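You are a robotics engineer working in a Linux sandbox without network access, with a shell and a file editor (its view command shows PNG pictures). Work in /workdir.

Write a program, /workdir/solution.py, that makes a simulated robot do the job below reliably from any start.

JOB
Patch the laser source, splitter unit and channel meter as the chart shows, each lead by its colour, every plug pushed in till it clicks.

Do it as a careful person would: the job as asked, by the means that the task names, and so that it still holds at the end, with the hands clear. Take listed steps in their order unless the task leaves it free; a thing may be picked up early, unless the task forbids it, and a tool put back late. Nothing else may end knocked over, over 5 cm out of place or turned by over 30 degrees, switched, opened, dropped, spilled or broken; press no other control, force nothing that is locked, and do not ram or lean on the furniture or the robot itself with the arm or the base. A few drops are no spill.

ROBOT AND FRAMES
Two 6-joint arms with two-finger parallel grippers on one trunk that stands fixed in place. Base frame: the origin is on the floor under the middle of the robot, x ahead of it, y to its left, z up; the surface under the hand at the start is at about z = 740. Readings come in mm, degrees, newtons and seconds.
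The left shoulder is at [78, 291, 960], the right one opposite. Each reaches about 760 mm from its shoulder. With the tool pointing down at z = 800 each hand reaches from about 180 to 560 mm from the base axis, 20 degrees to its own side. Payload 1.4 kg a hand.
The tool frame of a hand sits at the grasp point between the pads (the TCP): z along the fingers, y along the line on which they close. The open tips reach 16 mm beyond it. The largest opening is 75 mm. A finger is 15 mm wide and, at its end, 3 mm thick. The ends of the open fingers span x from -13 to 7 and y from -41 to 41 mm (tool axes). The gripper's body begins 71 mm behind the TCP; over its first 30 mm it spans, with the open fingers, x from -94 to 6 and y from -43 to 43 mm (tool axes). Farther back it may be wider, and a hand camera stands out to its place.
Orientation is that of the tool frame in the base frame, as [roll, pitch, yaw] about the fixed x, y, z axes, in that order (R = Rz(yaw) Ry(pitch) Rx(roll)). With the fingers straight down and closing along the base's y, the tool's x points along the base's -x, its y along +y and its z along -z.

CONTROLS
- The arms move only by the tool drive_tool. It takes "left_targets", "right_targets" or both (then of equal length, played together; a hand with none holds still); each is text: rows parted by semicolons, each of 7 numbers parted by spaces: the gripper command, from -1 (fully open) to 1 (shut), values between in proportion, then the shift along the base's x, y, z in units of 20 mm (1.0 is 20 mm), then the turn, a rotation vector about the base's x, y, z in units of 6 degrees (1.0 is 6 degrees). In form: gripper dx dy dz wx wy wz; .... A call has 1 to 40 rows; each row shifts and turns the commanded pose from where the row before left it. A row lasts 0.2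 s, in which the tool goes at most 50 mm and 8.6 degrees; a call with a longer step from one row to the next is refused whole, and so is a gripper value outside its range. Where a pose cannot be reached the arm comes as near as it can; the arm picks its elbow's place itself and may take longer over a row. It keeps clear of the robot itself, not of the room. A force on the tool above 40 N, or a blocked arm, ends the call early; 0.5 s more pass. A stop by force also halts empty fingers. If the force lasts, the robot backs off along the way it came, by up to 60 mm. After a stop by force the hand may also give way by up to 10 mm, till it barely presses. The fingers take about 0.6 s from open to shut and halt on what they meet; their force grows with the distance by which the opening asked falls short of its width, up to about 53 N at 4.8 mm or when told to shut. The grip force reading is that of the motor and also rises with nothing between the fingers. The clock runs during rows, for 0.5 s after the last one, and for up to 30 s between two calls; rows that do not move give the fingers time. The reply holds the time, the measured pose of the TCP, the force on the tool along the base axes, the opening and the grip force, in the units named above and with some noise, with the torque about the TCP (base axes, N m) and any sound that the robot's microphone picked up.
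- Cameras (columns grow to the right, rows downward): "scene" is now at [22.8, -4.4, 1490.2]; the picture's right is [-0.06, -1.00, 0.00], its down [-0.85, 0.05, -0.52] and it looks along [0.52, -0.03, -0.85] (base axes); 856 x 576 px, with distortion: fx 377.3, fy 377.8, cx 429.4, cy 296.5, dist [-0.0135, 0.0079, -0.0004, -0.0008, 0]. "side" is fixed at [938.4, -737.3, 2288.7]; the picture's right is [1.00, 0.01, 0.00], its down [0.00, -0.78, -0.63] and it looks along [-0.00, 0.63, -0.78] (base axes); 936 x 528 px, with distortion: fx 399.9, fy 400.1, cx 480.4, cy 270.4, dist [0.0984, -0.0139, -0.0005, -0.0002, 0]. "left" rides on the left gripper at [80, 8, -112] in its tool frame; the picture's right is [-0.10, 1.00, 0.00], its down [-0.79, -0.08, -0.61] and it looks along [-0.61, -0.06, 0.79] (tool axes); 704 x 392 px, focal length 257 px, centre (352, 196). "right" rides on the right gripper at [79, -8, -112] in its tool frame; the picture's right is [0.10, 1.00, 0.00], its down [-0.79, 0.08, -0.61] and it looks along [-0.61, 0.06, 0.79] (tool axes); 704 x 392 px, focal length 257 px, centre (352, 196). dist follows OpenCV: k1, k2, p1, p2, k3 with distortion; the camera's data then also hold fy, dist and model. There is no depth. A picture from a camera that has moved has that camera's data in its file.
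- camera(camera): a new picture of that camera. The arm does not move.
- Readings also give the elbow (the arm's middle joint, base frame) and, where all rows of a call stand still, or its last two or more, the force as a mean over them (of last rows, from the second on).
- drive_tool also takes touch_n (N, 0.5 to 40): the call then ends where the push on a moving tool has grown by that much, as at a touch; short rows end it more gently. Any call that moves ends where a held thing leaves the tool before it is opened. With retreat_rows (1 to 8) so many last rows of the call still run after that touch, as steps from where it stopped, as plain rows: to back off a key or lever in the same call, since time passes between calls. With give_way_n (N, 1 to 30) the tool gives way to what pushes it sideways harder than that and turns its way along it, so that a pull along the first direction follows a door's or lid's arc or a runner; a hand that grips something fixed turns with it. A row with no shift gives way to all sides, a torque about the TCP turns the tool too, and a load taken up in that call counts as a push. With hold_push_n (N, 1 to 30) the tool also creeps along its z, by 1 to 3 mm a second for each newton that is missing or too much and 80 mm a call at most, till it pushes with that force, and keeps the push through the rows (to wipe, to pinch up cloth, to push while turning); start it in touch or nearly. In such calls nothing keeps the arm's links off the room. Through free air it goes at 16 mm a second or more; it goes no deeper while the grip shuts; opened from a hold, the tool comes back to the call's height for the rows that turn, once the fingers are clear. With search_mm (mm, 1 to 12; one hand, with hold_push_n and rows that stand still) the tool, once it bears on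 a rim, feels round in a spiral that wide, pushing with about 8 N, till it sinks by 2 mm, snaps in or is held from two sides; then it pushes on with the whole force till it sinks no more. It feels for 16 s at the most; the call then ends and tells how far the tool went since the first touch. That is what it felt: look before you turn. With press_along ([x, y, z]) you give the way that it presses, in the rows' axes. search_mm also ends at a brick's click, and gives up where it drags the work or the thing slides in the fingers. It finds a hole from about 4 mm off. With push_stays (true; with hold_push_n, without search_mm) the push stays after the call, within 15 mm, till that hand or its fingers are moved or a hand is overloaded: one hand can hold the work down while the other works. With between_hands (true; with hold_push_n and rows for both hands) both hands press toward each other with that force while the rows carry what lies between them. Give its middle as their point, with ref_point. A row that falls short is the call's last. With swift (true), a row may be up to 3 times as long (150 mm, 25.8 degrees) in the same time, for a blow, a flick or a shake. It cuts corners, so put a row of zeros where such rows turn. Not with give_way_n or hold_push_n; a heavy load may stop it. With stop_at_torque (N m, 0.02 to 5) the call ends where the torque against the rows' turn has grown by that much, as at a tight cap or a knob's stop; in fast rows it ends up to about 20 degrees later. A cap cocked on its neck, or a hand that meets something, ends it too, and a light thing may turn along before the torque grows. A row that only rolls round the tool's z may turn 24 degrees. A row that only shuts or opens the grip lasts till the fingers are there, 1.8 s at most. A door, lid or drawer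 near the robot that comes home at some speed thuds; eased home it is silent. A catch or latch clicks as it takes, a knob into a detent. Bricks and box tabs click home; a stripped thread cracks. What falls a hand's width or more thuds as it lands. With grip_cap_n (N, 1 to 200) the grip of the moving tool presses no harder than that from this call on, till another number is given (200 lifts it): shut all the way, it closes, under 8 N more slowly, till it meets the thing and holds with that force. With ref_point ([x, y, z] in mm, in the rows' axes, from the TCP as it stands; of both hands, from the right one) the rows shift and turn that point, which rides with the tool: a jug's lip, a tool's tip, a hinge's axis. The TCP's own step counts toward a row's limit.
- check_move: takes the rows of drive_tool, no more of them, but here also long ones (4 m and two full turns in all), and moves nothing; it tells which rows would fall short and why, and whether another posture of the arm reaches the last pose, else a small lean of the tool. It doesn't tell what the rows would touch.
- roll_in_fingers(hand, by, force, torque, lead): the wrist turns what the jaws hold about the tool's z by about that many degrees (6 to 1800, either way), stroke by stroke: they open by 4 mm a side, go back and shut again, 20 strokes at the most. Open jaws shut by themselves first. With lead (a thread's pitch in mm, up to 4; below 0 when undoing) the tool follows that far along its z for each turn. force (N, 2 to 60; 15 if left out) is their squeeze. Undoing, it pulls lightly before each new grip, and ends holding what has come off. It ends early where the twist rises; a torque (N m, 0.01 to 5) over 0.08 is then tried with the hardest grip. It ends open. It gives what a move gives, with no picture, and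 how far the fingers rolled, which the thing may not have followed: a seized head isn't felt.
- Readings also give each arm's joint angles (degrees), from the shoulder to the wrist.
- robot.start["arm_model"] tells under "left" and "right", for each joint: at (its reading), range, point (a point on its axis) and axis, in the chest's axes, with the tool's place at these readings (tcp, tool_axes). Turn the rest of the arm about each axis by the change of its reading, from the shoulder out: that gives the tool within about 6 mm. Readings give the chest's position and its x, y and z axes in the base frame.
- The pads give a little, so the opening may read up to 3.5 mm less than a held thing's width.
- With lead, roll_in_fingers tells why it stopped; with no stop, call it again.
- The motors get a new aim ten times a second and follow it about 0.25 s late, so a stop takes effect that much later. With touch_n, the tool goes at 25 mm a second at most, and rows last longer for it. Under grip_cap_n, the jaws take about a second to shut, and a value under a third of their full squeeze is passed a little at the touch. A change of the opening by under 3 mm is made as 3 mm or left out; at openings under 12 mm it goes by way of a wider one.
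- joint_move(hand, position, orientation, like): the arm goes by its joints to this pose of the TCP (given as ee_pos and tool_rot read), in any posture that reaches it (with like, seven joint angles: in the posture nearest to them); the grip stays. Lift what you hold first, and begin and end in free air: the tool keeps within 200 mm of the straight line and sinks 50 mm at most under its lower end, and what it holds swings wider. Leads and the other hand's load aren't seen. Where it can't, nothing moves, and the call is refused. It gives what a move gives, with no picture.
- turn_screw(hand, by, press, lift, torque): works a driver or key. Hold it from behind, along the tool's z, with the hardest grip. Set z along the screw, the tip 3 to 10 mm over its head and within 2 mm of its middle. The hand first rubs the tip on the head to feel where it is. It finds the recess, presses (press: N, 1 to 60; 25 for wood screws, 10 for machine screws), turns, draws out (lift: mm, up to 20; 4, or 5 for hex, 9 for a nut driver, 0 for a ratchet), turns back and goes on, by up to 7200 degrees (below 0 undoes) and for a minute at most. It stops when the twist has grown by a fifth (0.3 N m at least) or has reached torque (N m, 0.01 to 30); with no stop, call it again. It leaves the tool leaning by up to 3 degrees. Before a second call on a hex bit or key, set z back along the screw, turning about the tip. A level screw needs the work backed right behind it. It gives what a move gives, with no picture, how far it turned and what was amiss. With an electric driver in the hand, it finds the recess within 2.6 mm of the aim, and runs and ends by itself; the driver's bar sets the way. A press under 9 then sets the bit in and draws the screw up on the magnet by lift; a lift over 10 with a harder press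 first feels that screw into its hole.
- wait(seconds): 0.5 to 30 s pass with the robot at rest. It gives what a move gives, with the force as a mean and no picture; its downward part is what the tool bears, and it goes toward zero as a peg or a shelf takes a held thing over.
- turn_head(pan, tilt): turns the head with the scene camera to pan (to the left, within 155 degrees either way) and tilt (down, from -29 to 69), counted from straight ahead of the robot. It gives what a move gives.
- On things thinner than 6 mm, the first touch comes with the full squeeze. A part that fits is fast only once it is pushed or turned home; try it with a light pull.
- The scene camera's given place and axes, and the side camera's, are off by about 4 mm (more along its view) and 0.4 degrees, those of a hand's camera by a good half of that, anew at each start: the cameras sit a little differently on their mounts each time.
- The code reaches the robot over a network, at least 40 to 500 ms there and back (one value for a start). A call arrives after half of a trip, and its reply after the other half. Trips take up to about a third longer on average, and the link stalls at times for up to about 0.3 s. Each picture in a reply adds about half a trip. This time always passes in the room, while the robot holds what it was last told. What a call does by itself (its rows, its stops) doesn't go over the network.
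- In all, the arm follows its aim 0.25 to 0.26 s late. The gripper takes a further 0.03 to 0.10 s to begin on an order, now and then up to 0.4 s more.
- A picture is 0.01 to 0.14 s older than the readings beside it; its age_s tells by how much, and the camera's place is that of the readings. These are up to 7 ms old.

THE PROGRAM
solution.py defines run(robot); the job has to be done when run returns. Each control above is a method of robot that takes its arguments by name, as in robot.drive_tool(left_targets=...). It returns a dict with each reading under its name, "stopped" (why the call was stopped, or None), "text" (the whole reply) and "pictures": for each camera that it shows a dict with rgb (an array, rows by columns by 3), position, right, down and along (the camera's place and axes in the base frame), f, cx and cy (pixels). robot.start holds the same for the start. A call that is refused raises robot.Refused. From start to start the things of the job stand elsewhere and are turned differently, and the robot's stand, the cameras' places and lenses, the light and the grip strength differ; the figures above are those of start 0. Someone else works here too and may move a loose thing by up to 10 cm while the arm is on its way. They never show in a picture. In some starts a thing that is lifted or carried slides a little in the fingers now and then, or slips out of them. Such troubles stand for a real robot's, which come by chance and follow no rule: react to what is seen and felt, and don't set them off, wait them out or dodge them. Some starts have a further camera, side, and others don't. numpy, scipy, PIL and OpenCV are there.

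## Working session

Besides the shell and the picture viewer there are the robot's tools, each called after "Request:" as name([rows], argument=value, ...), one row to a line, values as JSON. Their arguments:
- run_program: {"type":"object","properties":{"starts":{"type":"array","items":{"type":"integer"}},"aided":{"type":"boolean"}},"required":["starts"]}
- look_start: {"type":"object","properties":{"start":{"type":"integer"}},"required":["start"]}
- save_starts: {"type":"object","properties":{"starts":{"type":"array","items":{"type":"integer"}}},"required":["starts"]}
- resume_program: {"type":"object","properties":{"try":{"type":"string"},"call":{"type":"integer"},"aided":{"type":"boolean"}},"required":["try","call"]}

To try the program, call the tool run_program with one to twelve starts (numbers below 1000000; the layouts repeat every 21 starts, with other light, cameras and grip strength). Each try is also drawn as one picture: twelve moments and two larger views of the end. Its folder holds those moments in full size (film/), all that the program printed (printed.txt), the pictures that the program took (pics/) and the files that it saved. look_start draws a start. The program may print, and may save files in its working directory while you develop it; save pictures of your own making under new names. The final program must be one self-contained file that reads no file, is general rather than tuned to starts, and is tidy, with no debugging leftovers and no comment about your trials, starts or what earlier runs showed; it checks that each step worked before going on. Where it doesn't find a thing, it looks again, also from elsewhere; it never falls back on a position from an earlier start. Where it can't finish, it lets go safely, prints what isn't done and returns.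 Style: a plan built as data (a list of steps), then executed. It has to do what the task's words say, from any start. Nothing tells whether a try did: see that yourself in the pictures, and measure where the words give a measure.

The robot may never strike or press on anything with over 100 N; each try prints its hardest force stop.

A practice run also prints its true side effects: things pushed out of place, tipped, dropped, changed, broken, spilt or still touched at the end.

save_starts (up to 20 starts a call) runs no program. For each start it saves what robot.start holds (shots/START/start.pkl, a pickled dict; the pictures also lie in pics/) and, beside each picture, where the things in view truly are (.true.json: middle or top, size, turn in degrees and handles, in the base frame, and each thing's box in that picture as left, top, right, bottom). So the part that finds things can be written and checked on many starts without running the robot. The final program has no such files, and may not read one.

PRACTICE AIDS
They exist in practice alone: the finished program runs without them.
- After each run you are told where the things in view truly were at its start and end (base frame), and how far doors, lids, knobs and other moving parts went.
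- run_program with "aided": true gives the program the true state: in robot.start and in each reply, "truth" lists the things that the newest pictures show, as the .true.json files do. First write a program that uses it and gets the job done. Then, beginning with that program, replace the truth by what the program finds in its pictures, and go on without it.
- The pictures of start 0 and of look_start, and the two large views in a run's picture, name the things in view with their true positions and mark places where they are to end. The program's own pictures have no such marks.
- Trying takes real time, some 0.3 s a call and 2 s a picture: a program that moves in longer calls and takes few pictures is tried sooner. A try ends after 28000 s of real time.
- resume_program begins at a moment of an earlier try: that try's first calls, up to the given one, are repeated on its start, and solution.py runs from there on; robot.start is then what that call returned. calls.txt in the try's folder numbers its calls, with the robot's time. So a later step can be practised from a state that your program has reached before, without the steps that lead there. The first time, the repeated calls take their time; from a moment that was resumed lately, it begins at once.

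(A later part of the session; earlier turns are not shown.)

```bash
cd /workdir && cat build.sh && wc -l src/*.py && cat devtail.txt && cat devlog.py && cat src/a_geometry.py src/b_panel.py
```

```text
cd /workdir; cat src/*.py > core.py
cat core.py devtail.txt > solution.py
  205 src/a_geometry.py
  273 src/b_panel.py
  177 src/bb_plug.py
  231 src/c_hand.py
  161 src/d_bench.py
  109 src/e_grip.py
  215 src/f_work.py
  350 src/g_job.py
 1721 total


import sys as _sys; _sys.path.insert(0,'/workdir')
import devlog as _d
LOG=_d.LOG; TRUTH=_d.TRUTH
def SAVE(job): _d.SAVE(job)
_d.hook(globals())
import pickle,numpy as np,time,types
np.set_printoptions(precision=2,suppress=True,linewidth=200)
_f=None; N=dict(calls=0,pics=0,t=0)
def LOG(*a):
    global _f
    _f=_f or open('dev.txt','w')
    print(f"[{N['calls']:4d} p{N['pics']:3d} {N['t']:5.0f}]",*[round(float(x),2) if isinstance(x,(float,np.floating)) else x for x in a],file=_f,flush=True)
V=[]
def hook(g):
    Link,Hand=g['Link'],g['Hand']; call=Link.call; look=Hand.look
    def c(self,control,**a):
        N['calls']+=1; r=call(self,control,**a); N['t']=self.readings.get('time',0); N['pics']+=control=='camera'
        for l in r.get('text','').splitlines():
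            if l.startswith('heard') and 'snap' not in l: LOG('   !',l)
        return r
    def l(self,loaded=False):
        v=look(self,loaded); t=self.link.readings.get('truth')
        V.append(dict(n=N['pics'],hand=self.name,camera=v.camera.copy(),tool=v.tool.copy(),placed=v.placed,white=self.white,opening=self.read('opening'),filled=dict(self.panel.filled),truth=t,joints=v.joints))
        return v
    Link.call=c; Hand.look=l
    if 'Job' in g:
        init=g['Job'].__init__
        def i(self,r): init(self,r); G['job']=self
        g['Job'].__init__=i
def SAVE(job):
    pickle.dump(V,open('views.pkl','wb')); LOG('home',len(job.home),'missing',[p for p in job.chart if p not in job.home],'cpu',time.process_time())
G={}
def TRUTH(colour,p):
    j=G.get('job')
    if j is None: return ''
    t=j.link.readings.get('truth',[]); t=t.get('things',[]) if isinstance(t,dict) else t
    c=(p@[-26.5,0,0,1])[:3]+j.panel_guess
    t=[x for x in t if x['name']==colour+' test plug']
    if not t: return ''
    x=min(t,key=lambda x:np.linalg.norm(x['centre']-c))
    return 'T(%d %d %d y%d t%d z%d-%d)'%(*x['centre'],(x['yaw']+270)%360-180,x['tilt'],*x['foot_top_z'])
"""Patch the laser source, splitter unit and channel meter as the chart shows.

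All work is done in the panel frame: its origin lies on the bench under the mouth of
splitter port 2, x points into the units, y to the left and z up (mm). The arms' readings
are off by millimetres and degrees, so each arm first learns its own errors from pictures
of the ports, and goes on learning from every later picture of them.
"""
import copy
from collections import Counter, namedtuple
from itertools import product

import cv2
import numpy as np
from scipy.spatial.transform import Rotation

HANDS = ("left", "right")

# The units: the ports along their row, and where the faces lie.
PORTS = {"OUT": 160.0, "IN": 76.0, "1": 38.0, "2": 0.0, "3": -38.0, "4": -76.0,
         "A": -146.0, "B": -184.0, "C": -222.0, "D": -260.0}
PORT_Z = 41.5
MOUTH = (10.8, 9.4)
FRONT_X = 14.2
TOP_Z = 77.5
LABEL_Z = 62.0
EX, EY, EZ = np.eye(3)
PANEL_GUESS = np.array([500.0, 0.0, 740.0])
# Straight edges: a point, the way along, the way across, and whether it gets brighter across.
EDGES = ([((FRONT_X, y, 73.45), EY, EZ, 1) for y in (57, 19, -19, -57, -165, -203, -241)]
         + [((FRONT_X, y, 6.9), EY, EZ, 1) for y in (76, 57, 19, -19, -57, -76)]
         + [((210.0, y, TOP_Z), EY, EX, 1) for y in (-140, -170, -200)])


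class Trouble(Exception):
    """A step did not work; the message says what was seen or felt."""


# ---------------------------------------------------------------- poses

def turn(axis, degrees):
    return Rotation.from_euler(axis, degrees, degrees=True).as_matrix()


def pose(position=(0, 0, 0), rotation=np.eye(3)):
    matrix = np.eye(4)
    matrix[:3, :3], matrix[:3, 3] = rotation, position
    return matrix


def poses(steps):
    """Poses from rows of a shift (mm) and a rotation vector (degrees)."""
    steps = np.asarray(steps, float)
    flat = steps.reshape(-1, 6)
    out = np.tile(np.eye(4), (len(flat), 1, 1))
    out[:, :3, :3] = Rotation.from_rotvec(flat[:, 3:], degrees=True).as_matrix()
    out[:, :3, 3] = flat[:, :3]
    return out.reshape(steps.shape[:-1] + (4, 4))


def gap(start, end):
    """The shift and the rotation vector from one pose to another, in the outer axes."""
    rotation = end[..., :3, :3] @ np.swapaxes(start[..., :3, :3], -1, -2)
    vector = Rotation.from_matrix(rotation.reshape(-1, 3, 3)).as_rotvec(degrees=True)
    shift = end[..., :3, 3] - start[..., :3, 3]
    return np.concatenate([shift, vector.reshape(shift.shape)], -1)


def moved(start, step):
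    """The pose after a shift and a turn about its own origin, in the outer axes."""
    out = poses(step)
    out[..., :3, 3] += start[:3, 3]
    out[..., :3, :3] = out[..., :3, :3] @ start[:3, :3]
    return out


def place(frame, points):
    return np.asarray(points, float) @ frame[:3, :3].T + frame[:3, 3]


def tool_axes(yaw, tilt):
    """Fingers down, then leant by tilt toward the heading yaw, with the camera behind them."""
    return turn("z", yaw) @ turn("y", -tilt) @ np.diag([-1.0, 1.0, -1.0])


def wrapped(degrees):
    return (degrees + 180.0) % 360.0 - 180.0


class Chain:
    """The joints of one arm as its readings have them."""
    JOINTS = [0, 1, 3, 4, 5, 6]

    def __init__(self, start, hand):
        model = start["arm_model"][hand]
        chest = pose(start["chest position"], np.transpose(start["chest axes"]))
        self.at = np.array(model["at"])[self.JOINTS]
        self.low, self.high = np.array(model["range"])[self.JOINTS].T
        self.points = place(chest, np.array(model["point"])[self.JOINTS])
        axes = np.array(model["axis"])[self.JOINTS] @ chest[:3, :3].T
        self.axes = axes / np.linalg.norm(axes, axis=1, keepdims=True)
        self.cross = np.array([np.cross(np.eye(3), axis) for axis in self.axes])
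        rotation = Rotation.from_matrix(np.transpose(model["tool_axes"])).as_matrix()
        self.tool = chest @ pose(model["tcp"], rotation)

    def forward(self, joints):
        angle = np.radians(joints - self.at)[..., None, None]
        rotation = np.eye(3) + np.sin(angle) * self.cross + (1 - np.cos(angle)) * (self.cross @ self.cross)
        links = np.zeros(rotation.shape[:-2] + (4, 4))
        links[..., :3, :3], links[..., 3, 3] = rotation, 1.0
        links[..., :3, 3] = self.points - (rotation @ self.points[..., None])[..., 0]
        out = self.tool
        for joint in range(5, -1, -1):
            out = links[..., joint, :, :] @ out
        return out

    def jacobian(self, joints):
        """How the tool shifts and turns for a degree of each joint (6 x 6)."""
        tools = self.forward(joints + np.vstack([np.zeros(6), 0.01 * np.eye(6)]))
        return gap(tools[0], tools[1:]).T / 0.01

    def inverse(self, target, guess, margin=6):
        """The joints, clear of their stops, that bring the tool nearest to the target, and by how much it misses."""
        joints, weight = np.array(guess, float), np.array([1, 1, 1, 3, 3, 3.0])
        low, high = self.low + margin, self.high - margin
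        for _ in range(25):
            miss = gap(self.forward(joints), target) * weight
            slope = self.jacobian(joints) * weight[:, None]
            pull = slope.T @ miss
            slope[:, ((joints <= low) & (pull < 0)) | ((joints >= high) & (pull > 0))] = 0
            step = np.linalg.solve(slope.T @ slope + 0.02 * np.eye(6), slope.T @ miss)
            if np.abs(step).max() < 0.001:
                break
            joints = np.clip(joints + step / max(1.0, np.abs(step).max() / 25), low, high)
        return joints, np.abs(miss).max()


# ---------------------------------------------------------------- pictures

class View:
    """A hand camera's picture with the camera's pose in the panel frame."""

    def __init__(self, picture, camera, joints=None):
        self.rgb = np.asarray(picture["rgb"], np.float32)
        self.grey = cv2.cvtColor(self.rgb, cv2.COLOR_RGB2GRAY)
        self.focal = picture["f"]
        self.centre = np.array([picture["cx"], picture["cy"]]) - 0.5
        self.camera, self.joints = camera, joints
        self.tool = self.tints = self.hidden = None
        self.placed = False

    def without_pixels(self):
        bare = copy.copy(self)
        bare.rgb = bare.grey = bare.tints = bare.hidden = None
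        return bare

    def project(self, points, camera=None):
        camera = self.camera if camera is None else camera
        local = (np.asarray(points, float) - camera[..., None, :3, 3]) @ camera[..., :3, :3]
        return local[..., :2] / np.maximum(local[..., 2:], 1.0) * self.focal + self.centre

    def pixel(self, point):
        return self.project([point])[0]

    def rays(self, pixels):
        flat = (np.asarray(pixels, float) - self.centre) / self.focal
        return np.concatenate([flat, np.ones_like(flat[..., :1])], -1) @ self.camera[:3, :3].T

    def at_height(self, pixels, height):
        rays = self.rays(pixels)
        return self.camera[:3, 3] + rays * (height - self.camera[2, 3]) / np.minimum(rays[..., 2:], -1e-3)

    def holds(self, pixels, margin=2):
        size = np.array(self.grey.shape[::-1])
        return np.all((pixels >= margin) & (pixels <= size - 1 - margin), axis=-1)

    def shows(self, pixels):
        """Which of these pixels lie in the picture and are not hidden by the hand itself."""
        held = self.holds(pixels)
        columns, rows = np.moveaxis(np.round(pixels).astype(int) * held[..., None], -1, 0)
        return held & ~self.hidden[rows, columns]

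    def sample(self, image, pixels):
        pixels = pixels.astype(np.float32)
        return cv2.remap(image, pixels[..., 0], pixels[..., 1], cv2.INTER_CUBIC)

    def flatten(self, image, middle, right, down, size, step):
        """A flat piece of the world as seen straight on, and the pixels that it came from."""
        columns, rows = ((np.arange(n) - (n - 1) / 2) * step for n in size)
        points = np.asarray(middle, float) + columns[None, :, None] * right + rows[:, None, None] * down
        pixels = self.project(points)
        return self.sample(image, pixels), pixels


def picture_pose(picture):
    axes = np.transpose([picture[name] for name in ("right", "down", "along")])
    return pose(picture["position"], Rotation.from_matrix(axes).as_matrix())


def vertex(before, peak, after):
    """Where the top of a parabola through three neighbouring values lies."""
    return 0.5 * (before - after) / min(before - 2 * peak + after, -1e-9)


def port_point(name):
    return np.array([0.0, PORTS[name], PORT_Z])


# ---------------------------------------------------------------- the panel in a picture

PATCH_STEP = 0.5


def mouth_template(step, blur):
    """A port's face seen straight on: a dark mouth in a pale rim."""
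    profiles = []
    for half, rim in zip(np.array(MOUTH) / 2, (1.8, 1.8)):
        count = int(round((half + rim) / step))
        along = np.abs(np.arange(-count, count + 1) * step)
        profiles.append(1 / (1 + np.exp(1.7 * (along - half) / blur)))
    return (1 - np.outer(profiles[1], profiles[0])).astype(np.float32)


def match_patch(view, middle, template, radius, least):
    """The pixel at which a patch of an upright face is found near where it should be."""
    margin = 2 * int(radius / PATCH_STEP)
    size = (template.shape[1] + margin, template.shape[0] + margin)
    patch, pixels = view.flatten(view.grey, middle, -EY, -EZ, size, PATCH_STEP)
    scores = cv2.matchTemplate(patch, template, cv2.TM_CCOEFF_NORMED)
    _, best, _, (column, row) = cv2.minMaxLoc(scores)
    if best < least or not (0 < column < margin and 0 < row < margin):
        return None
    window = np.s_[row:row + template.shape[0], column:column + template.shape[1]]
    if not view.holds(pixels[window]).all() or patch[window].std() < 5:
        return None
    right = column + vertex(*scores[row, column - 1:column + 2]) - margin / 2
    down = row + vertex(*scores[row - 1:row + 2, column]) - margin / 2
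    return view.pixel(middle - PATCH_STEP * (right * EY + down * EZ))


def match_edge(view, middle, along, across, sign):
    """A sighting of a straight edge within two pixels of where it should be."""
    middle = np.array(middle)
    here, ahead, beside = view.project([middle, middle + along, middle + across])
    way = (ahead - here) / np.linalg.norm(ahead - here)
    normal = np.array([-way[1], way[0]])
    normal *= np.sign(normal @ (beside - here))
    offsets = np.arange(-4, 4.1, 0.5)
    pixels = here + offsets[None, :, None] * normal + np.arange(-5, 6)[:, None, None] * way
    if not view.holds(pixels).all():
        return None
    slopes = sign * np.gradient(view.sample(view.grey, pixels), axis=1)
    slope = slopes.mean(0)
    peak = 3 + int(np.argmax(slope[3:-3]))
    if peak in (3, len(slope) - 4) or slope[peak] < 2.5 or slopes[:, peak].min() < 0.3 * slope[peak]:
        return None
    offset = offsets[peak] + 0.5 * vertex(*slope[peak - 1:peak + 2])
    return [*middle, *normal, normal @ here + offset, 0.6]


def point_sightings(point, pixel, spread=0.25):
    """Sightings are rows: a point, a direction in the picture, how far along it the point shows, the spread."""
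    return [[*point, 1, 0, pixel[0], spread], [*point, 0, 1, pixel[1], spread]]


def sighting_misses(view, sightings, camera):
    pixels = view.project(sightings[:, :3], camera)
    return ((pixels * sightings[:, 3:5]).sum(-1) - sightings[:, 5]) / sightings[:, 6]


def fit_pose(misses_at, start, expected, covariance, scales):
    """The pose that best suits some sightings and what was expected; stray sightings count little."""
    information = np.linalg.inv(covariance)
    trials = np.vstack([np.zeros(6), 0.01 * np.eye(6)])
    for scale in scales:
        misses = misses_at(moved(start, trials))
        slope = (misses[1:] - misses[0]) / 0.01
        weighted = slope / (1 + (misses[0] / scale) ** 2)
        start = moved(start, np.linalg.solve(weighted @ slope.T + information,
                                             -weighted @ misses[0] - information @ gap(expected, start)))
    return start


def fit_camera(view, sightings, expected, covariance):
    """Set the view's camera to suit the sightings and what was expected; give those that agree."""
    sightings = np.array(sightings)
    view.camera = fit_pose(lambda cameras: sighting_misses(view, sightings, cameras), view.camera,
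                           expected, covariance, (60, 30, 15, 8, 4, 3, 2, 2, 2))
    return sightings[np.abs(sighting_misses(view, sightings, view.camera)) < 3.5]


def find_port_row(view):
    """Sightings of the row of ports, wherever it lies in the picture, by its pattern of gaps."""
    best = {}
    for depth in (0.0, -60.0, 60.0, -120.0, 120.0):
        face, pixels = view.flatten(view.grey, (depth, 0, PORT_Z), -EY, -EZ, (1300, 300), 1.0)
        template = mouth_template(1.0, 1.2)
        scores = cv2.matchTemplate(face, template, cv2.TM_CCOEFF_NORMED)
        rows, columns = np.nonzero((scores > 0.6) & (scores == cv2.dilate(scores, np.ones((9, 9)))))
        order = np.argsort(-scores[rows, columns])[:80]
        spots = np.column_stack([columns, rows])[order] + np.array(template.shape[::-1]) // 2
        for first, second in np.ndindex(len(spots), len(spots)):
            step = spots[second] - spots[first]
            if 28 < step[0] < 50 and abs(step[1]) < 0.25 * step[0]:
                for index in (1, 2, 3, 4, 6, 7, 8):
                    row = grow_port_row(spots, {index: first, index + 1: second})
                    if len(row) > len(best):
                        best = {port: pixels[spots[spot][1], spots[spot][0]] for port, spot in row.items()}
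    if len(best) < 8:
        return None
    names = list(PORTS)
    return [row for port, pixel in best.items() for row in point_sightings(port_point(names[port]), pixel, 0.7)]


def grow_port_row(spots, row):
    """From two neighbouring ports outward, take each spot that lies where the next port belongs."""
    along = np.array(list(PORTS.values()))
    seed = min(row)
    for port in sorted(set(range(len(along))) - set(row), key=lambda other: abs(other - seed - 0.5)):
        near = sorted(row, key=lambda other: abs(other - port))[:3]
        first, last = near[0], near[-1]
        scale = (spots[row[first]] - spots[row[last]]) / (along[first] - along[last])
        reach = along[port] - along[first]
        distances = np.linalg.norm(spots - spots[row[first]] - scale * reach, axis=1)
        if distances.min() < 1.5 + 0.05 * abs(reach):
            row[port] = int(np.argmin(distances))
    return row


class Panel:
    """The marks by which a camera is placed: free mouths, edges, and the labels as first seen."""
    LABEL_SIZE = (48, 40)

    def __init__(self):
        self.filled = {}
        self.label_patches = {name: [] for name in PORTS}
        self.labels = {}

    @staticmethod
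    def label_point(name):
        return np.array([FRONT_X, PORTS[name], LABEL_Z])

    @staticmethod
    def faces(view, point, least):
        way = point - view.camera[:3, 3]
        return way[0] > least * np.linalg.norm(way)

    def patch_sightings(self, view, radius):
        found = []
        for name in PORTS:
            point = port_point(name)
            blur = 0.2 + 0.8 * np.linalg.norm(point - view.camera[:3, 3]) / view.focal
            marks = [] if name in self.filled else [(point, mouth_template(PATCH_STEP, blur), 0.8)]
            if name in self.labels:
                marks.append((self.label_point(name), self.labels[name], 0.85))
            for middle, template, least in marks:
                pixel = match_patch(view, middle, template, radius, least) if self.faces(view, middle, 0.4) else None
                if pixel is not None:
                    found += point_sightings(middle, pixel)
        return found

    def locate(self, view, covariance):
        """Move the view's camera to where the marks show it to be; give the sightings that agree."""
        expected = view.camera
        lever = np.linalg.norm(port_point("2") - expected[:3, 3])
        spread = np.sqrt(np.trace(covariance[:3, :3]) + np.radians(lever) ** 2 * np.trace(covariance[3:, 3:]))
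        sightings = self.patch_sightings(view, np.clip(2.5 * spread, 4, 16))
        if len(sightings) >= 6:
            fit_camera(view, sightings, expected, covariance)
            sightings = self.patch_sightings(view, 2.5)
        if len(sightings) >= 6:
            fit_camera(view, sightings, expected, covariance)
            edges = [match_edge(view, *edge) for edge in EDGES]
            kept = fit_camera(view, sightings + [edge for edge in edges if edge], expected, covariance)
            if np.sum(kept[:, 6] < 0.5) >= max(6, 0.7 * len(sightings)):
                return kept
        view.camera = expected
        return None

    def collect_labels(self, view):
        """Keep the labels that this well-placed view shows from the front, clear of the fingers."""
        for name in PORTS:
            middle = self.label_point(name)
            patch, pixels = view.flatten(view.grey, middle, -EY, -EZ, self.LABEL_SIZE, PATCH_STEP)
            if self.faces(view, middle, 0.6) and view.shows(pixels).all():
                distance = np.linalg.norm(middle - view.camera[:3, 3])
                self.label_patches[name].append((distance, (patch - patch.mean()) / (patch.std() + 1)))

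    def settle_labels(self):
        for name, patches in self.label_patches.items():
            nearest = sorted(patches, key=lambda entry: entry[0])[:3]
            if nearest:
                self.labels[name] = np.median([patch for _, patch in nearest], axis=0).astype(np.float32)


# ---------------------------------------------------------------- an arm's errors

class Calibration:
    """Where an arm's hand truly is in the panel frame, for given readings of its joints.

    The unknowns are the shoulder's pose (6), the joints' offsets (6), their sag under the
    arm's weight (6) and the seat of the camera on the hand (6).
    """
    SPREAD = np.array([100, 200, 8, 0.7, 0.7, 8] + [1.5, 1.5, 1.5, 3, 3, 3] + [0.001, 0.03, 0.05, 0.1, 0.1, 0.1]
                      + [2.5, 2.5, 2.5, 0.3, 0.3, 0.3])
    SCATTER = np.diag([0.5, 0.5, 0.5, 0.15, 0.15, 0.15]) ** 2

    def __init__(self, chain, mount, panel_guess):
        self.chain, self.mount = chain, mount
        self.to_shoulder = pose(-chain.points[0])
        self.shoulder = pose(chain.points[0] - panel_guess)
        self.errors = np.zeros(len(self.SPREAD))
        self.covariance = np.diag(self.SPREAD ** 2)
        self.views = []
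        self.finger_sightings = None

    def tool(self, joints, errors=None):
        errors = self.errors if errors is None else errors
        lever = self.chain.jacobian(joints)[2]
        true_joints = joints + errors[..., 6:12] + errors[..., 12:18] * lever
        return self.shoulder @ poses(errors[..., :6]) @ self.to_shoulder @ self.chain.forward(true_joints)

    def shoulder_place(self):
        return (self.shoulder @ poses(self.errors[:6]))[:3, 3]

    def jacobian(self, joints):
        tools = np.array([self.tool(joints + nudge) for nudge in np.vstack([np.zeros(6), 0.01 * np.eye(6)])])
        return gap(tools[0], tools[1:]).T / 0.01

    def seat(self, errors=None):
        """The camera's pose in the tool frame."""
        return self.mount @ poses((self.errors if errors is None else errors)[..., 18:])

    def trials(self):
        return self.errors + np.vstack([np.zeros(len(self.SPREAD)), 0.001 * np.eye(len(self.SPREAD))])

    def camera(self, joints):
        """The camera's pose, and how that moves with each unknown."""
        trials = self.trials()
        cameras = self.tool(joints, trials) @ self.seat(trials)
        return cameras[0], gap(cameras[0], cameras[1:]).T / 0.001

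    def expect(self, joints):
        camera, slope = self.camera(joints)
        return camera, slope @ self.covariance @ slope.T + self.SCATTER

    def joints_for(self, tool, guess):
        """The readings at which the tool truly has this pose, and by how much it falls short."""
        joints = np.array(guess, float)
        for _ in range(6):
            wanted = self.chain.forward(joints) @ np.linalg.inv(self.tool(joints)) @ tool
            joints, miss = self.chain.inverse(wanted, joints)
            if miss > 60 or np.abs(gap(self.tool(joints), tool)).max() < 0.03:
                break
        return joints, np.abs(gap(self.tool(joints), tool) * [1, 1, 1, 3, 3, 3]).max()

    def learn(self, view, sightings, rounds=1):
        self.views.append((view.without_pixels(), sightings))
        self.refit(rounds)

    def refit(self, rounds):
        nudges = np.vstack([np.zeros(6), 0.01 * np.eye(6)])
        for _ in range(rounds):
            information = np.diag(self.SPREAD ** -2.0)
            pull = -information @ self.errors
            for view, sightings in self.views:
                camera, slope = self.camera(view.joints)
                misses = sighting_misses(view, sightings, moved(camera, nudges))
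                rates = (misses[1:] - misses[0]) / 0.01
                loosen = np.linalg.inv(np.eye(6) + rates @ rates.T @ self.SCATTER)
                information += slope.T @ loosen @ rates @ rates.T @ slope
                pull -= slope.T @ loosen @ rates @ misses[0]
            if self.finger_sightings:
                misses = sighting_misses(*self.finger_sightings, self.seat(self.trials()))
                rates = (misses[1:] - misses[0]) / 0.001
                information += rates @ rates.T
                pull -= rates @ misses[0]
            self.covariance = np.linalg.inv(information)
            self.errors = self.errors + self.covariance @ pull
```

```bash
cd /workdir && cat src/bb_plug.py src/c_hand.py
```

```text
# ---------------------------------------------------------------- a plug in a picture

HUES = {"red": 2.0, "orange": 21.0, "yellow": 56.0, "green": 143.0, "blue": -138.0}


def block(front, back, width, height, chamfer):
    """The corners of a bar with cut edges."""
    ring = [(y * (width / 2 - cut), z * (height / 2 - chamfer + cut))
            for y in (-1, 1) for z in (-1, 1) for cut in (0, chamfer)]
    ends = [(y * (width / 2 - chamfer), z * (height / 2 - chamfer)) for y in (-1, 1) for z in (-1, 1)]
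    return np.array([(x, *spot) for x in (front - chamfer, back + chamfer) for spot in ring]
                    + [(x, *spot) for x in (front, back) for spot in ends])


def cone(front, back, front_radius, back_radius):
    angles = np.arange(16) * np.pi / 8
    return np.array([(x, radius * np.cos(angle), radius * np.sin(angle))
                     for x, radius in ((front, front_radius), (back, back_radius)) for angle in angles])


# The plug's frame: the origin in the middle of the nose's end, x forward, z up as it lies.
PLUG_PARTS = [block(0, -9.2, 8.5, 7.1, 0.3), block(-9.2, -30.8, 11, 9.8, 0.8), cone(-30.8, -55, 3.75, 1.95)]
PLUG_MIDDLE = np.array([-18.0, 0.0, 0.0])
BOOT_END = np.array([-55.0, 0.0, 0.0])
LYING_Z = 4.9
LYING_SPREADS = (6, 6, 0.6, 1, 2, 12)


def heading(frame):
    return np.degrees(np.arctan2(frame[1, 0], frame[0, 0]))


def apart(plug, other):
    return np.linalg.norm(place(plug, PLUG_MIDDLE) - place(other, PLUG_MIDDLE))


def tints(rgb, white):
    """For each lead colour, how strongly each pixel shows it."""
    red, green, blue = np.moveaxis(rgb * (white.mean() / white), -1, 0)
    chroma = np.dstack([red - (green + blue) / 2, 0.866 * (green - blue)]).astype(np.float32)
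    smooth = cv2.GaussianBlur(chroma, (0, 0), 0.8)
    hue = np.degrees(np.arctan2(smooth[..., 1], smooth[..., 0]))
    offs = np.array([np.abs(wrapped(hue - own)) for own in HUES.values()])
    return {colour: np.maximum(chroma @ np.float32([np.cos(np.radians(own)), np.sin(np.radians(own))]), 0)
            * (off <= np.minimum(offs.min(0), 22)) for (colour, own), off in zip(HUES.items(), offs)}


def coloured(view, colour):
    """The pixels that are more than half covered by something of this colour."""
    tint = view.tints[colour]
    return (tint > 8 + 0.15 * view.grey) & (tint > 0.4 * cv2.dilate(tint, np.ones((3, 3))))


def outline(view, plug):
    """Points of the plug that make its outline in this view, and the outward way at each."""
    corners = [view.project(place(plug, part)).astype(np.float32) for part in PLUG_PARTS]
    hulls = [cv2.convexHull(pixels, returnPoints=False)[:, 0] for pixels in corners]
    points, normals = [], []
    for index, (part, pixels, hull) in enumerate(zip(PLUG_PARTS, corners, hulls)):
        others = [corners[other][hulls[other]] for other in range(len(hulls)) if other != index]
        for first, second in zip(hull, np.roll(hull, -1)):
            way = pixels[second] - pixels[first]
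            count = min(int(np.linalg.norm(way) / 1.5), 12)
            for share in (np.arange(count) + 0.5) / max(count, 1):
                normal = np.array([way[1], -way[0]]) / np.linalg.norm(way)
                beyond = tuple(map(float, pixels[first] + share * way + normal))
                point = part[first] + share * (part[second] - part[first])
                if point[0] > -54 and all(cv2.pointPolygonTest(other, beyond, True) < -1 for other in others):
                    points.append(point)
                    normals.append(normal)
    return np.reshape(points, (-1, 3)), np.reshape(normals, (-1, 2))


def outline_sightings(view, colour, plug, radius):
    """Sightings of the plug's outline within so many pixels of where it should be, and how many were sought."""
    points, normals = outline(view, plug)
    starts = view.project(place(plug, points))
    offsets = np.arange(-radius - 1.5, radius + 1.6, 0.5)
    pixels = starts[:, None] + offsets[:, None] * normals[:, None]
    shown = view.holds(pixels).all(1)
    found = []
    if shown.any():
        profiles = view.sample(view.tints[colour], pixels[shown])
        for point, normal, start, profile in zip(points[shown], normals[shown], starts[shown], profiles):
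            inside, outside = profile[:-6], profile[6:]
            level = (inside + outside) / 2
            crossings = np.nonzero((inside > 10) & (outside < 0.35 * inside)
                                   & (profile[3:-3] >= level) & (profile[4:-2] < level))[0]
            if len(crossings):
                at = crossings[np.argmin(np.abs(offsets[crossings + 3]))]
                offset = offsets[at + 3] + 0.5 * (profile[at + 3] - level[at]) / (profile[at + 3] - profile[at + 4])
                found.append([*point, *normal, normal @ start + offset, 0.5 if point[0] > -31.5 else 1.0])
    return np.reshape(found, (-1, 7)), len(points)


def fit_plug(view, colour, expected, spreads, radii=(6, 3, 2)):
    """The plug's pose near the expected one, and the share of its outline that shows there.

    The spreads are those of shifts along, and turns about, the plug's own axes.
    """
    axes = np.kron(np.eye(2), expected[:3, :3])
    covariance = axes @ np.diag(np.square(spreads)) @ axes.T
    plug, share = expected, 0.0
    for radius in radii:
        sightings, sought = outline_sightings(view, colour, plug, radius)
        if len(sightings) < 6:
            return plug, 0.0

        def misses_at(plugs):
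            return sighting_misses(view, sightings, np.linalg.inv(plugs) @ view.camera)

        plug = fit_pose(misses_at, plug, expected, covariance, (2.0 * radius, radius, 1.5))
        share = np.sum(np.abs(misses_at(plug)) < 1.7) / sought
    return plug, share


def draw_parts(view, parts, shape, corner=(0, 0)):
    """The silhouette of some convex parts, in a picture whose top left pixel is the view's corner."""
    image = np.zeros(shape, np.uint8)
    for part in parts:
        hull = cv2.convexHull(np.round((view.project(part) - corner) * 8).astype(np.int32))
        cv2.fillConvexPoly(image, hull, 1, shift=3)
    return image


def match_plugs(view, mask, guesses, radius):
    """Each guess with how well its silhouette suits the mask, and the shift in pixels at which it does."""
    pixels = np.concatenate([view.project(place(guess, np.vstack(PLUG_PARTS))) for guess in guesses])
    corner = np.floor(pixels.min(0)) - 3
    size = np.minimum(np.ceil(pixels.max(0) - corner) + 4, 400).astype(int)
    columns, rows = (np.arange(-radius, count + radius) + low for count, low in zip(size, corner))
    grid = np.float32(np.meshgrid(columns, rows))
    window = cv2.remap(mask.astype(np.float32), grid[0], grid[1], cv2.INTER_NEAREST)
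    matches = []
    for guess in guesses:
        template = draw_parts(view, [place(guess, part) for part in PLUG_PARTS], size[::-1], corner)
        scores = cv2.matchTemplate(window, template.astype(np.float32), cv2.TM_CCOEFF_NORMED)
        _, score, _, spot = cv2.minMaxLoc(scores)
        matches.append((score, guess, np.array(spot) - radius))
    return sorted(matches, key=lambda match: -match[0])


def lying_plugs(view, colour, boxes):
    """The poses of the plugs of this colour that lie on the bench in this view, the clearest first."""
    mask = coloured(view, colour)
    radii = cv2.distanceTransform(mask.astype(np.uint8), cv2.DIST_L2, 5)
    rows, columns = np.nonzero((radii > 2.2) & (radii == cv2.dilate(radii, np.ones((9, 9)))))
    order = np.argsort(-radii[rows, columns])
    tried, found = [], []
    for row, column in zip(rows[order], columns[order]):
        middle = view.at_height([column, row], LYING_Z)
        way = middle - view.camera[:3, 3]
        scale = way @ view.camera[:3, 2] / view.focal
        if (not 3.4 < radii[row, column] * scale < 11 or np.linalg.norm(way) > min(520, -4.5 * way[2])
                or any(np.linalg.norm(middle - other) < 16 for other in tried)
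                or inside(middle - np.outer(np.arange(0, 1, 0.01), way), boxes).any()):
            continue
        tried.append(middle)
        guesses = [pose(middle, turn("z", yaw)) @ pose(-PLUG_MIDDLE) for yaw in range(0, 360, 12)]
        fits = []
        for _, guess, shift in match_plugs(view, mask, guesses, int(12 / scale))[:3]:
            start = moved(guess, [*(view.at_height(shift + [column, row], LYING_Z) - middle), 0, 0, 0])
            fits.append(fit_plug(view, colour, start, LYING_SPREADS, (3, 2, 2)))
        plug, share = max(fits, key=lambda fit: fit[1])
        if share > 0.62:
            found.append((plug, share))
            tried += [place(plug, [x, 0, 0]) for x in (-8, -22, -36)]
    return [plug for plug, _ in sorted(found, key=lambda fit: -fit[1])]


def inside(points, boxes, margin=0.0):
    """Which points lie in one of the boxes, each given by its lowest and its highest corner."""
    boxes = np.reshape(boxes, (-1, 2, 3))
    points = np.asarray(points)[..., None, :]
    return ((points > boxes[:, 0] - margin) & (points < boxes[:, 1] + margin)).all(-1).any(-1)


# ---------------------------------------------------------------- a hand

FINGERTIP = np.array([4.6, 39.4, 15.0])
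OPEN = 75.0
SHUT = 0.0
STIFFNESS = np.radians([80.0, 80.0, 80.0, 10.0, 10.0, 10.0])  # N m for a degree of each joint
UNITS = [[(FRONT_X, -285, -50), (212, 200, TOP_Z)]] + [[(0, y - 12, -50), (20, y + 12, PORT_Z + 8)] for y in PORTS.values()]


def corners(xs, ys, zs):
    return np.array([(x, y, z) for x in xs for y in ys for z in zs], float)


def finger_parts(gape):
    """The two fingers and the rack that carries them, as convex parts in the tool frame."""
    finger = np.vstack([corners((-11, 6), (gape / 2, gape / 2 + 3), (16,)),
                        corners((-42, 6), (gape / 2, gape / 2 + 27), (-55,))])
    return [finger, finger * [1, -1, 1], corners((-100, 6), (-45, 45), (-55, -82))]


def hand_points(gape):
    """Points all over the hand, its wrist and its camera, in the tool frame."""
    parts = finger_parts(gape) + [corners((-74, -16), (-29, 29), (-82, -200)),
                                  corners((-85, -5), (-40, 40), (-200, -260)),
                                  corners((-16, 72), (-12, 12), (-119, -128)),
                                  corners((72, 100), (-30, 30), (-105, -135))]
    shares = np.array(list(product(np.linspace(0, 1, 13), repeat=3)))
    shares = shares[((shares == 0) | (shares == 1)).any(1)]
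    weights = np.array([np.prod(np.where(corner, shares, 1 - shares), axis=1) for corner in product((0, 1), repeat=3)])
    return np.vstack([weights.T @ part for part in parts])


def fingertip_pixel(view, light, point):
    """Where the dark tip of a finger ends in a picture with a pale ground."""
    column, row = np.round(view.pixel(point)).astype(int)
    window = light[row - 14:row + 20, column - 16:column + 17]
    dark, pale = np.percentile(window[-6:], 20), np.median(window[:4])
    cover = np.clip((0.85 * pale + 0.15 * dark - window) / max(0.7 * (pale - dark), 1.0), 0, 1)
    count, parts = cv2.connectedComponents((cover > 0.5).astype(np.uint8))
    if count < 2 or pale < dark + 30 or not parts[-3:].any():
        return None
    finger = parts == 1 + np.argmax(np.bincount(parts[-3:].ravel())[1:])
    cover *= cv2.dilate(finger.astype(np.uint8), np.ones((3, 3)))
    rows = np.arange(len(cover))
    end = np.interp(10, np.cumsum(cover.sum(1)), rows + 0.5)
    widths = (np.clip(end - rows + 1.5, 0, 1)[:, None] * cover).sum(0)
    return np.array([column - 16 + widths @ np.arange(len(widths)) / widths.sum(), row - 14 + end])


class Link:
    """The robot, with its newest readings and the clicks heard so far."""

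    def __init__(self, robot):
        self.robot = robot
        self.readings = dict(robot.start)
        self.clicks = 0

    def call(self, control, **arguments):
        try:
            reply = getattr(self.robot, control)(**arguments)
        except self.robot.Refused as refusal:
            raise Trouble(f"{control} was refused ({refusal})") from refusal
        self.readings.update(reply)
        self.clicks += any(line.startswith("heard") and ("snap" in line or "click" in line)
                           for line in reply.get("text", "").splitlines())
        return reply


class Hand:
    """One arm with its gripper and camera. Poses are true ones, in the panel frame."""

    def __init__(self, link, name, panel):
        self.link, self.name, self.panel = link, name, panel
        self.side = 1 if name == "left" else -1
        self.chain = Chain(link.robot.start, name)
        self.mount = np.linalg.inv(self.read_pose()) @ picture_pose(link.robot.start["pictures"][name])
        self.calibration = Calibration(self.chain, self.mount, PANEL_GUESS)
        self.aim = self.joints()
        self.trim = np.eye(4)
        self.gape = OPEN
        self.white = None

    def read(self, what):
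        return self.link.readings[f"{self.name}_{what}"]

    def read_pose(self):
        return pose(self.read("ee_pos"), turn("xyz", self.read("tool_rot")))

    def joints(self):
        return self.chain.inverse(self.read_pose(), np.array(self.read("joint angles"))[Chain.JOINTS], 0)[0]

    def tool(self):
        """The tool's pose by the readings, trimmed by the last picture taken near here."""
        return self.trim @ self.calibration.tool(self.joints())

    def look(self, loaded=False):
        """A new picture, placed by the panel's marks where it shows enough of them."""
        picture = self.link.call("camera", camera=self.name)["pictures"][self.name]
        joints = self.joints()
        camera, covariance = self.calibration.expect(joints)
        view = View(picture, camera, joints)
        sightings = self.panel.locate(view, covariance * (16 if loaded else 1)) if self.calibration.views else None
        view.placed = sightings is not None
        if view.placed and not loaded:
            self.calibration.learn(view, sightings)
            self.trim = view.camera @ np.linalg.inv(self.calibration.camera(joints)[0])
        elif not view.placed:
            view.camera = self.trim @ camera
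        view.tool = view.camera @ np.linalg.inv(self.calibration.seat())
        if self.white is not None:
            view.tints = tints(view.rgb, self.white)
        parts = [place(view.tool, part) for part in finger_parts(self.read("opening"))]
        view.hidden = cv2.dilate(draw_parts(view, parts, view.grey.shape), np.ones((9, 9))) > 0
        return view

    def solve(self, tool):
        """The joints' readings for a true pose, or None if it is out of reach."""
        way = tool[:3, 3] - self.calibration.shoulder_place()
        swing = -self.side * np.degrees(np.arctan2(way[1], way[0]))
        roll = wrapped(swing + self.side * np.degrees(np.arctan2(-tool[0, 1], tool[1, 1])))
        guess = np.clip([swing, 30, 100, 45, 90, roll], self.chain.low, self.chain.high)
        joints, miss = self.calibration.joints_for(tool, guess)
        return joints if miss < 1 else None

    def drive(self, route, speed=30.0, rest=0):
        """Command these joints one after another, at so many mm a row, then stand still for some rows."""
        track = [self.aim]
        for joints in route:
            step = gap(*self.chain.forward(np.array([track[-1], joints])))
            count = int(max(np.linalg.norm(step[:3]) / speed, np.linalg.norm(step[3:]) / 7.0)) + 1
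            track += list(np.linspace(track[-1], joints, count + 1)[1:])
        track += track[-1:] * rest
        tools = self.chain.forward(np.array(track))
        steps = gap(tools[:-1], tools[1:]) / [20, 20, 20, 6, 6, 6]
        for first in range(0, len(steps), 40):
            rows = ";".join(" ".join(f"{value:.4f}" for value in (1 - 2 * self.gape / OPEN, *step))
                            for step in steps[first:first + 40])
            reply = self.link.call("drive_tool", **{f"{self.name}_targets": rows})
            self.aim = track[min(first + 40, len(steps))]
            short = [f"{key}: {text}" for key, text in reply.items() if "out of reach" in key]
            if reply["stopped"] or short:
                self.aim = self.joints()
                raise Trouble(f"the {self.name} arm stopped: {reply['stopped'] or short[0]}")

    def straight(self, start, end, speed):
        """Joints from start to end that keep the TCP on a straight line."""
        first, last = self.chain.forward(np.array([start, end]))[:, :3, 3]
        count = int(np.linalg.norm(last - first) / (0.9 * speed)) + 1
        route = np.linspace(start, end, count + 1)[1:]
        spots = np.linspace(first, last, count + 1)[1:]
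        return [self.chain.inverse(pose(spot, self.chain.forward(joints)[:3, :3]), joints)[0]
                for joints, spot in zip(route, spots)]

    def go(self, *tools, speed=35.0):
        """Along straight lines through these poses."""
        route = [self.aim]
        for tool in tools:
            joints = self.solve(tool)
            if joints is None:
                raise Trouble(f"the {self.name} hand cannot reach a pose on its way")
            route += self.straight(route[-1], joints, speed)
        self.trim = np.eye(4)
        self.drive(route[1:], speed)

    def rise(self, height, speed=25.0):
        """Straight up to this height, or as near to that as the arm gets."""
        tool = self.chain.forward(self.aim)
        tool[2, 3] += max(height - self.tool()[2, 3], 0)
        try:
            if self.tool()[2, 3] < height - 5:
                self.drive(self.straight(self.aim, self.chain.inverse(tool, self.aim)[0], speed), speed)
        except Trouble:
            if self.tool()[2, 3] < min(height - 15, TOP_Z + 15) or self.gape == SHUT and self.read("opening") < 2:
                raise

    def joint_step(self, step):
        """The change of the joints that shifts and turns the tool by this small step."""
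        return np.linalg.solve(self.calibration.jacobian(self.joints()), step)

    def nudge(self, step, speed=3.0):
        self.drive([self.aim + self.joint_step(step)], speed)

    def settle(self, tool, tolerance=1.0):
        """Work off what the joints' friction leaves between the tool and this pose."""
        for _ in range(4):
            step = gap(self.tool(), tool)
            if np.abs(step).max() < tolerance:
                break
            self.nudge(0.7 * step, speed=6.0)

    def lag(self):
        """How far the tool stands above the place that it was told."""
        return np.diff(self.chain.forward(np.array([self.aim, self.joints()]))[:, 2, 3])[0]

    def touch_down(self, distance):
        """Sink till something under the hand bears it lightly, which should be after this distance."""
        free = self.lag()
        for step in (distance + 3, 3, 3, 3, 3):
            self.nudge([0, 0, -step, 0, 0, 0], speed=4.0)
            if self.lag() > free + 3:
                return
        raise Trouble(f"the {self.name} hand does not feel the bench")

    def bent(self, joints, force, point):
        """These joints, overdriven by as much as they give when the hand presses with this force at this point."""
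        load = np.concatenate([np.degrees(force), np.cross(point - self.calibration.tool(joints)[:3, 3], force)])
        return joints + self.calibration.jacobian(joints).T @ load / 1000 / STIFFNESS

    def set_gape(self, gape):
        self.gape = gape
        self.drive([], rest=4)

    def park(self):
        """Up, then back to the arm's own side."""
        self.rise(150)
        home = pose((230, self.side * 390, 990), tool_axes(0, 0))
        joints = self.chain.inverse(home, [-25, 0, 100, 80, 90, -25])[0]
        if np.abs(joints - self.aim).max() > 2:
            self.trim = np.eye(4)
            self.drive(self.straight(self.aim, joints, 40.0), 40.0)

    def pose_to_see(self, camera, target, row=90):
        """The tool's pose that puts the camera here and the target on this row of its picture."""
        way = np.subtract(target, camera)
        seat = self.calibration.seat()
        ray = seat[:3, :3] @ [0, (row - 196) / 257, 1]
        tilt = np.degrees(np.arctan2(np.hypot(*way[:2]), -way[2]) - np.arctan2(-ray[0], ray[2]))
        axes = tool_axes(np.degrees(np.arctan2(way[1], way[0])), tilt)
        return pose(camera - axes @ seat[:3, 3], axes)
```

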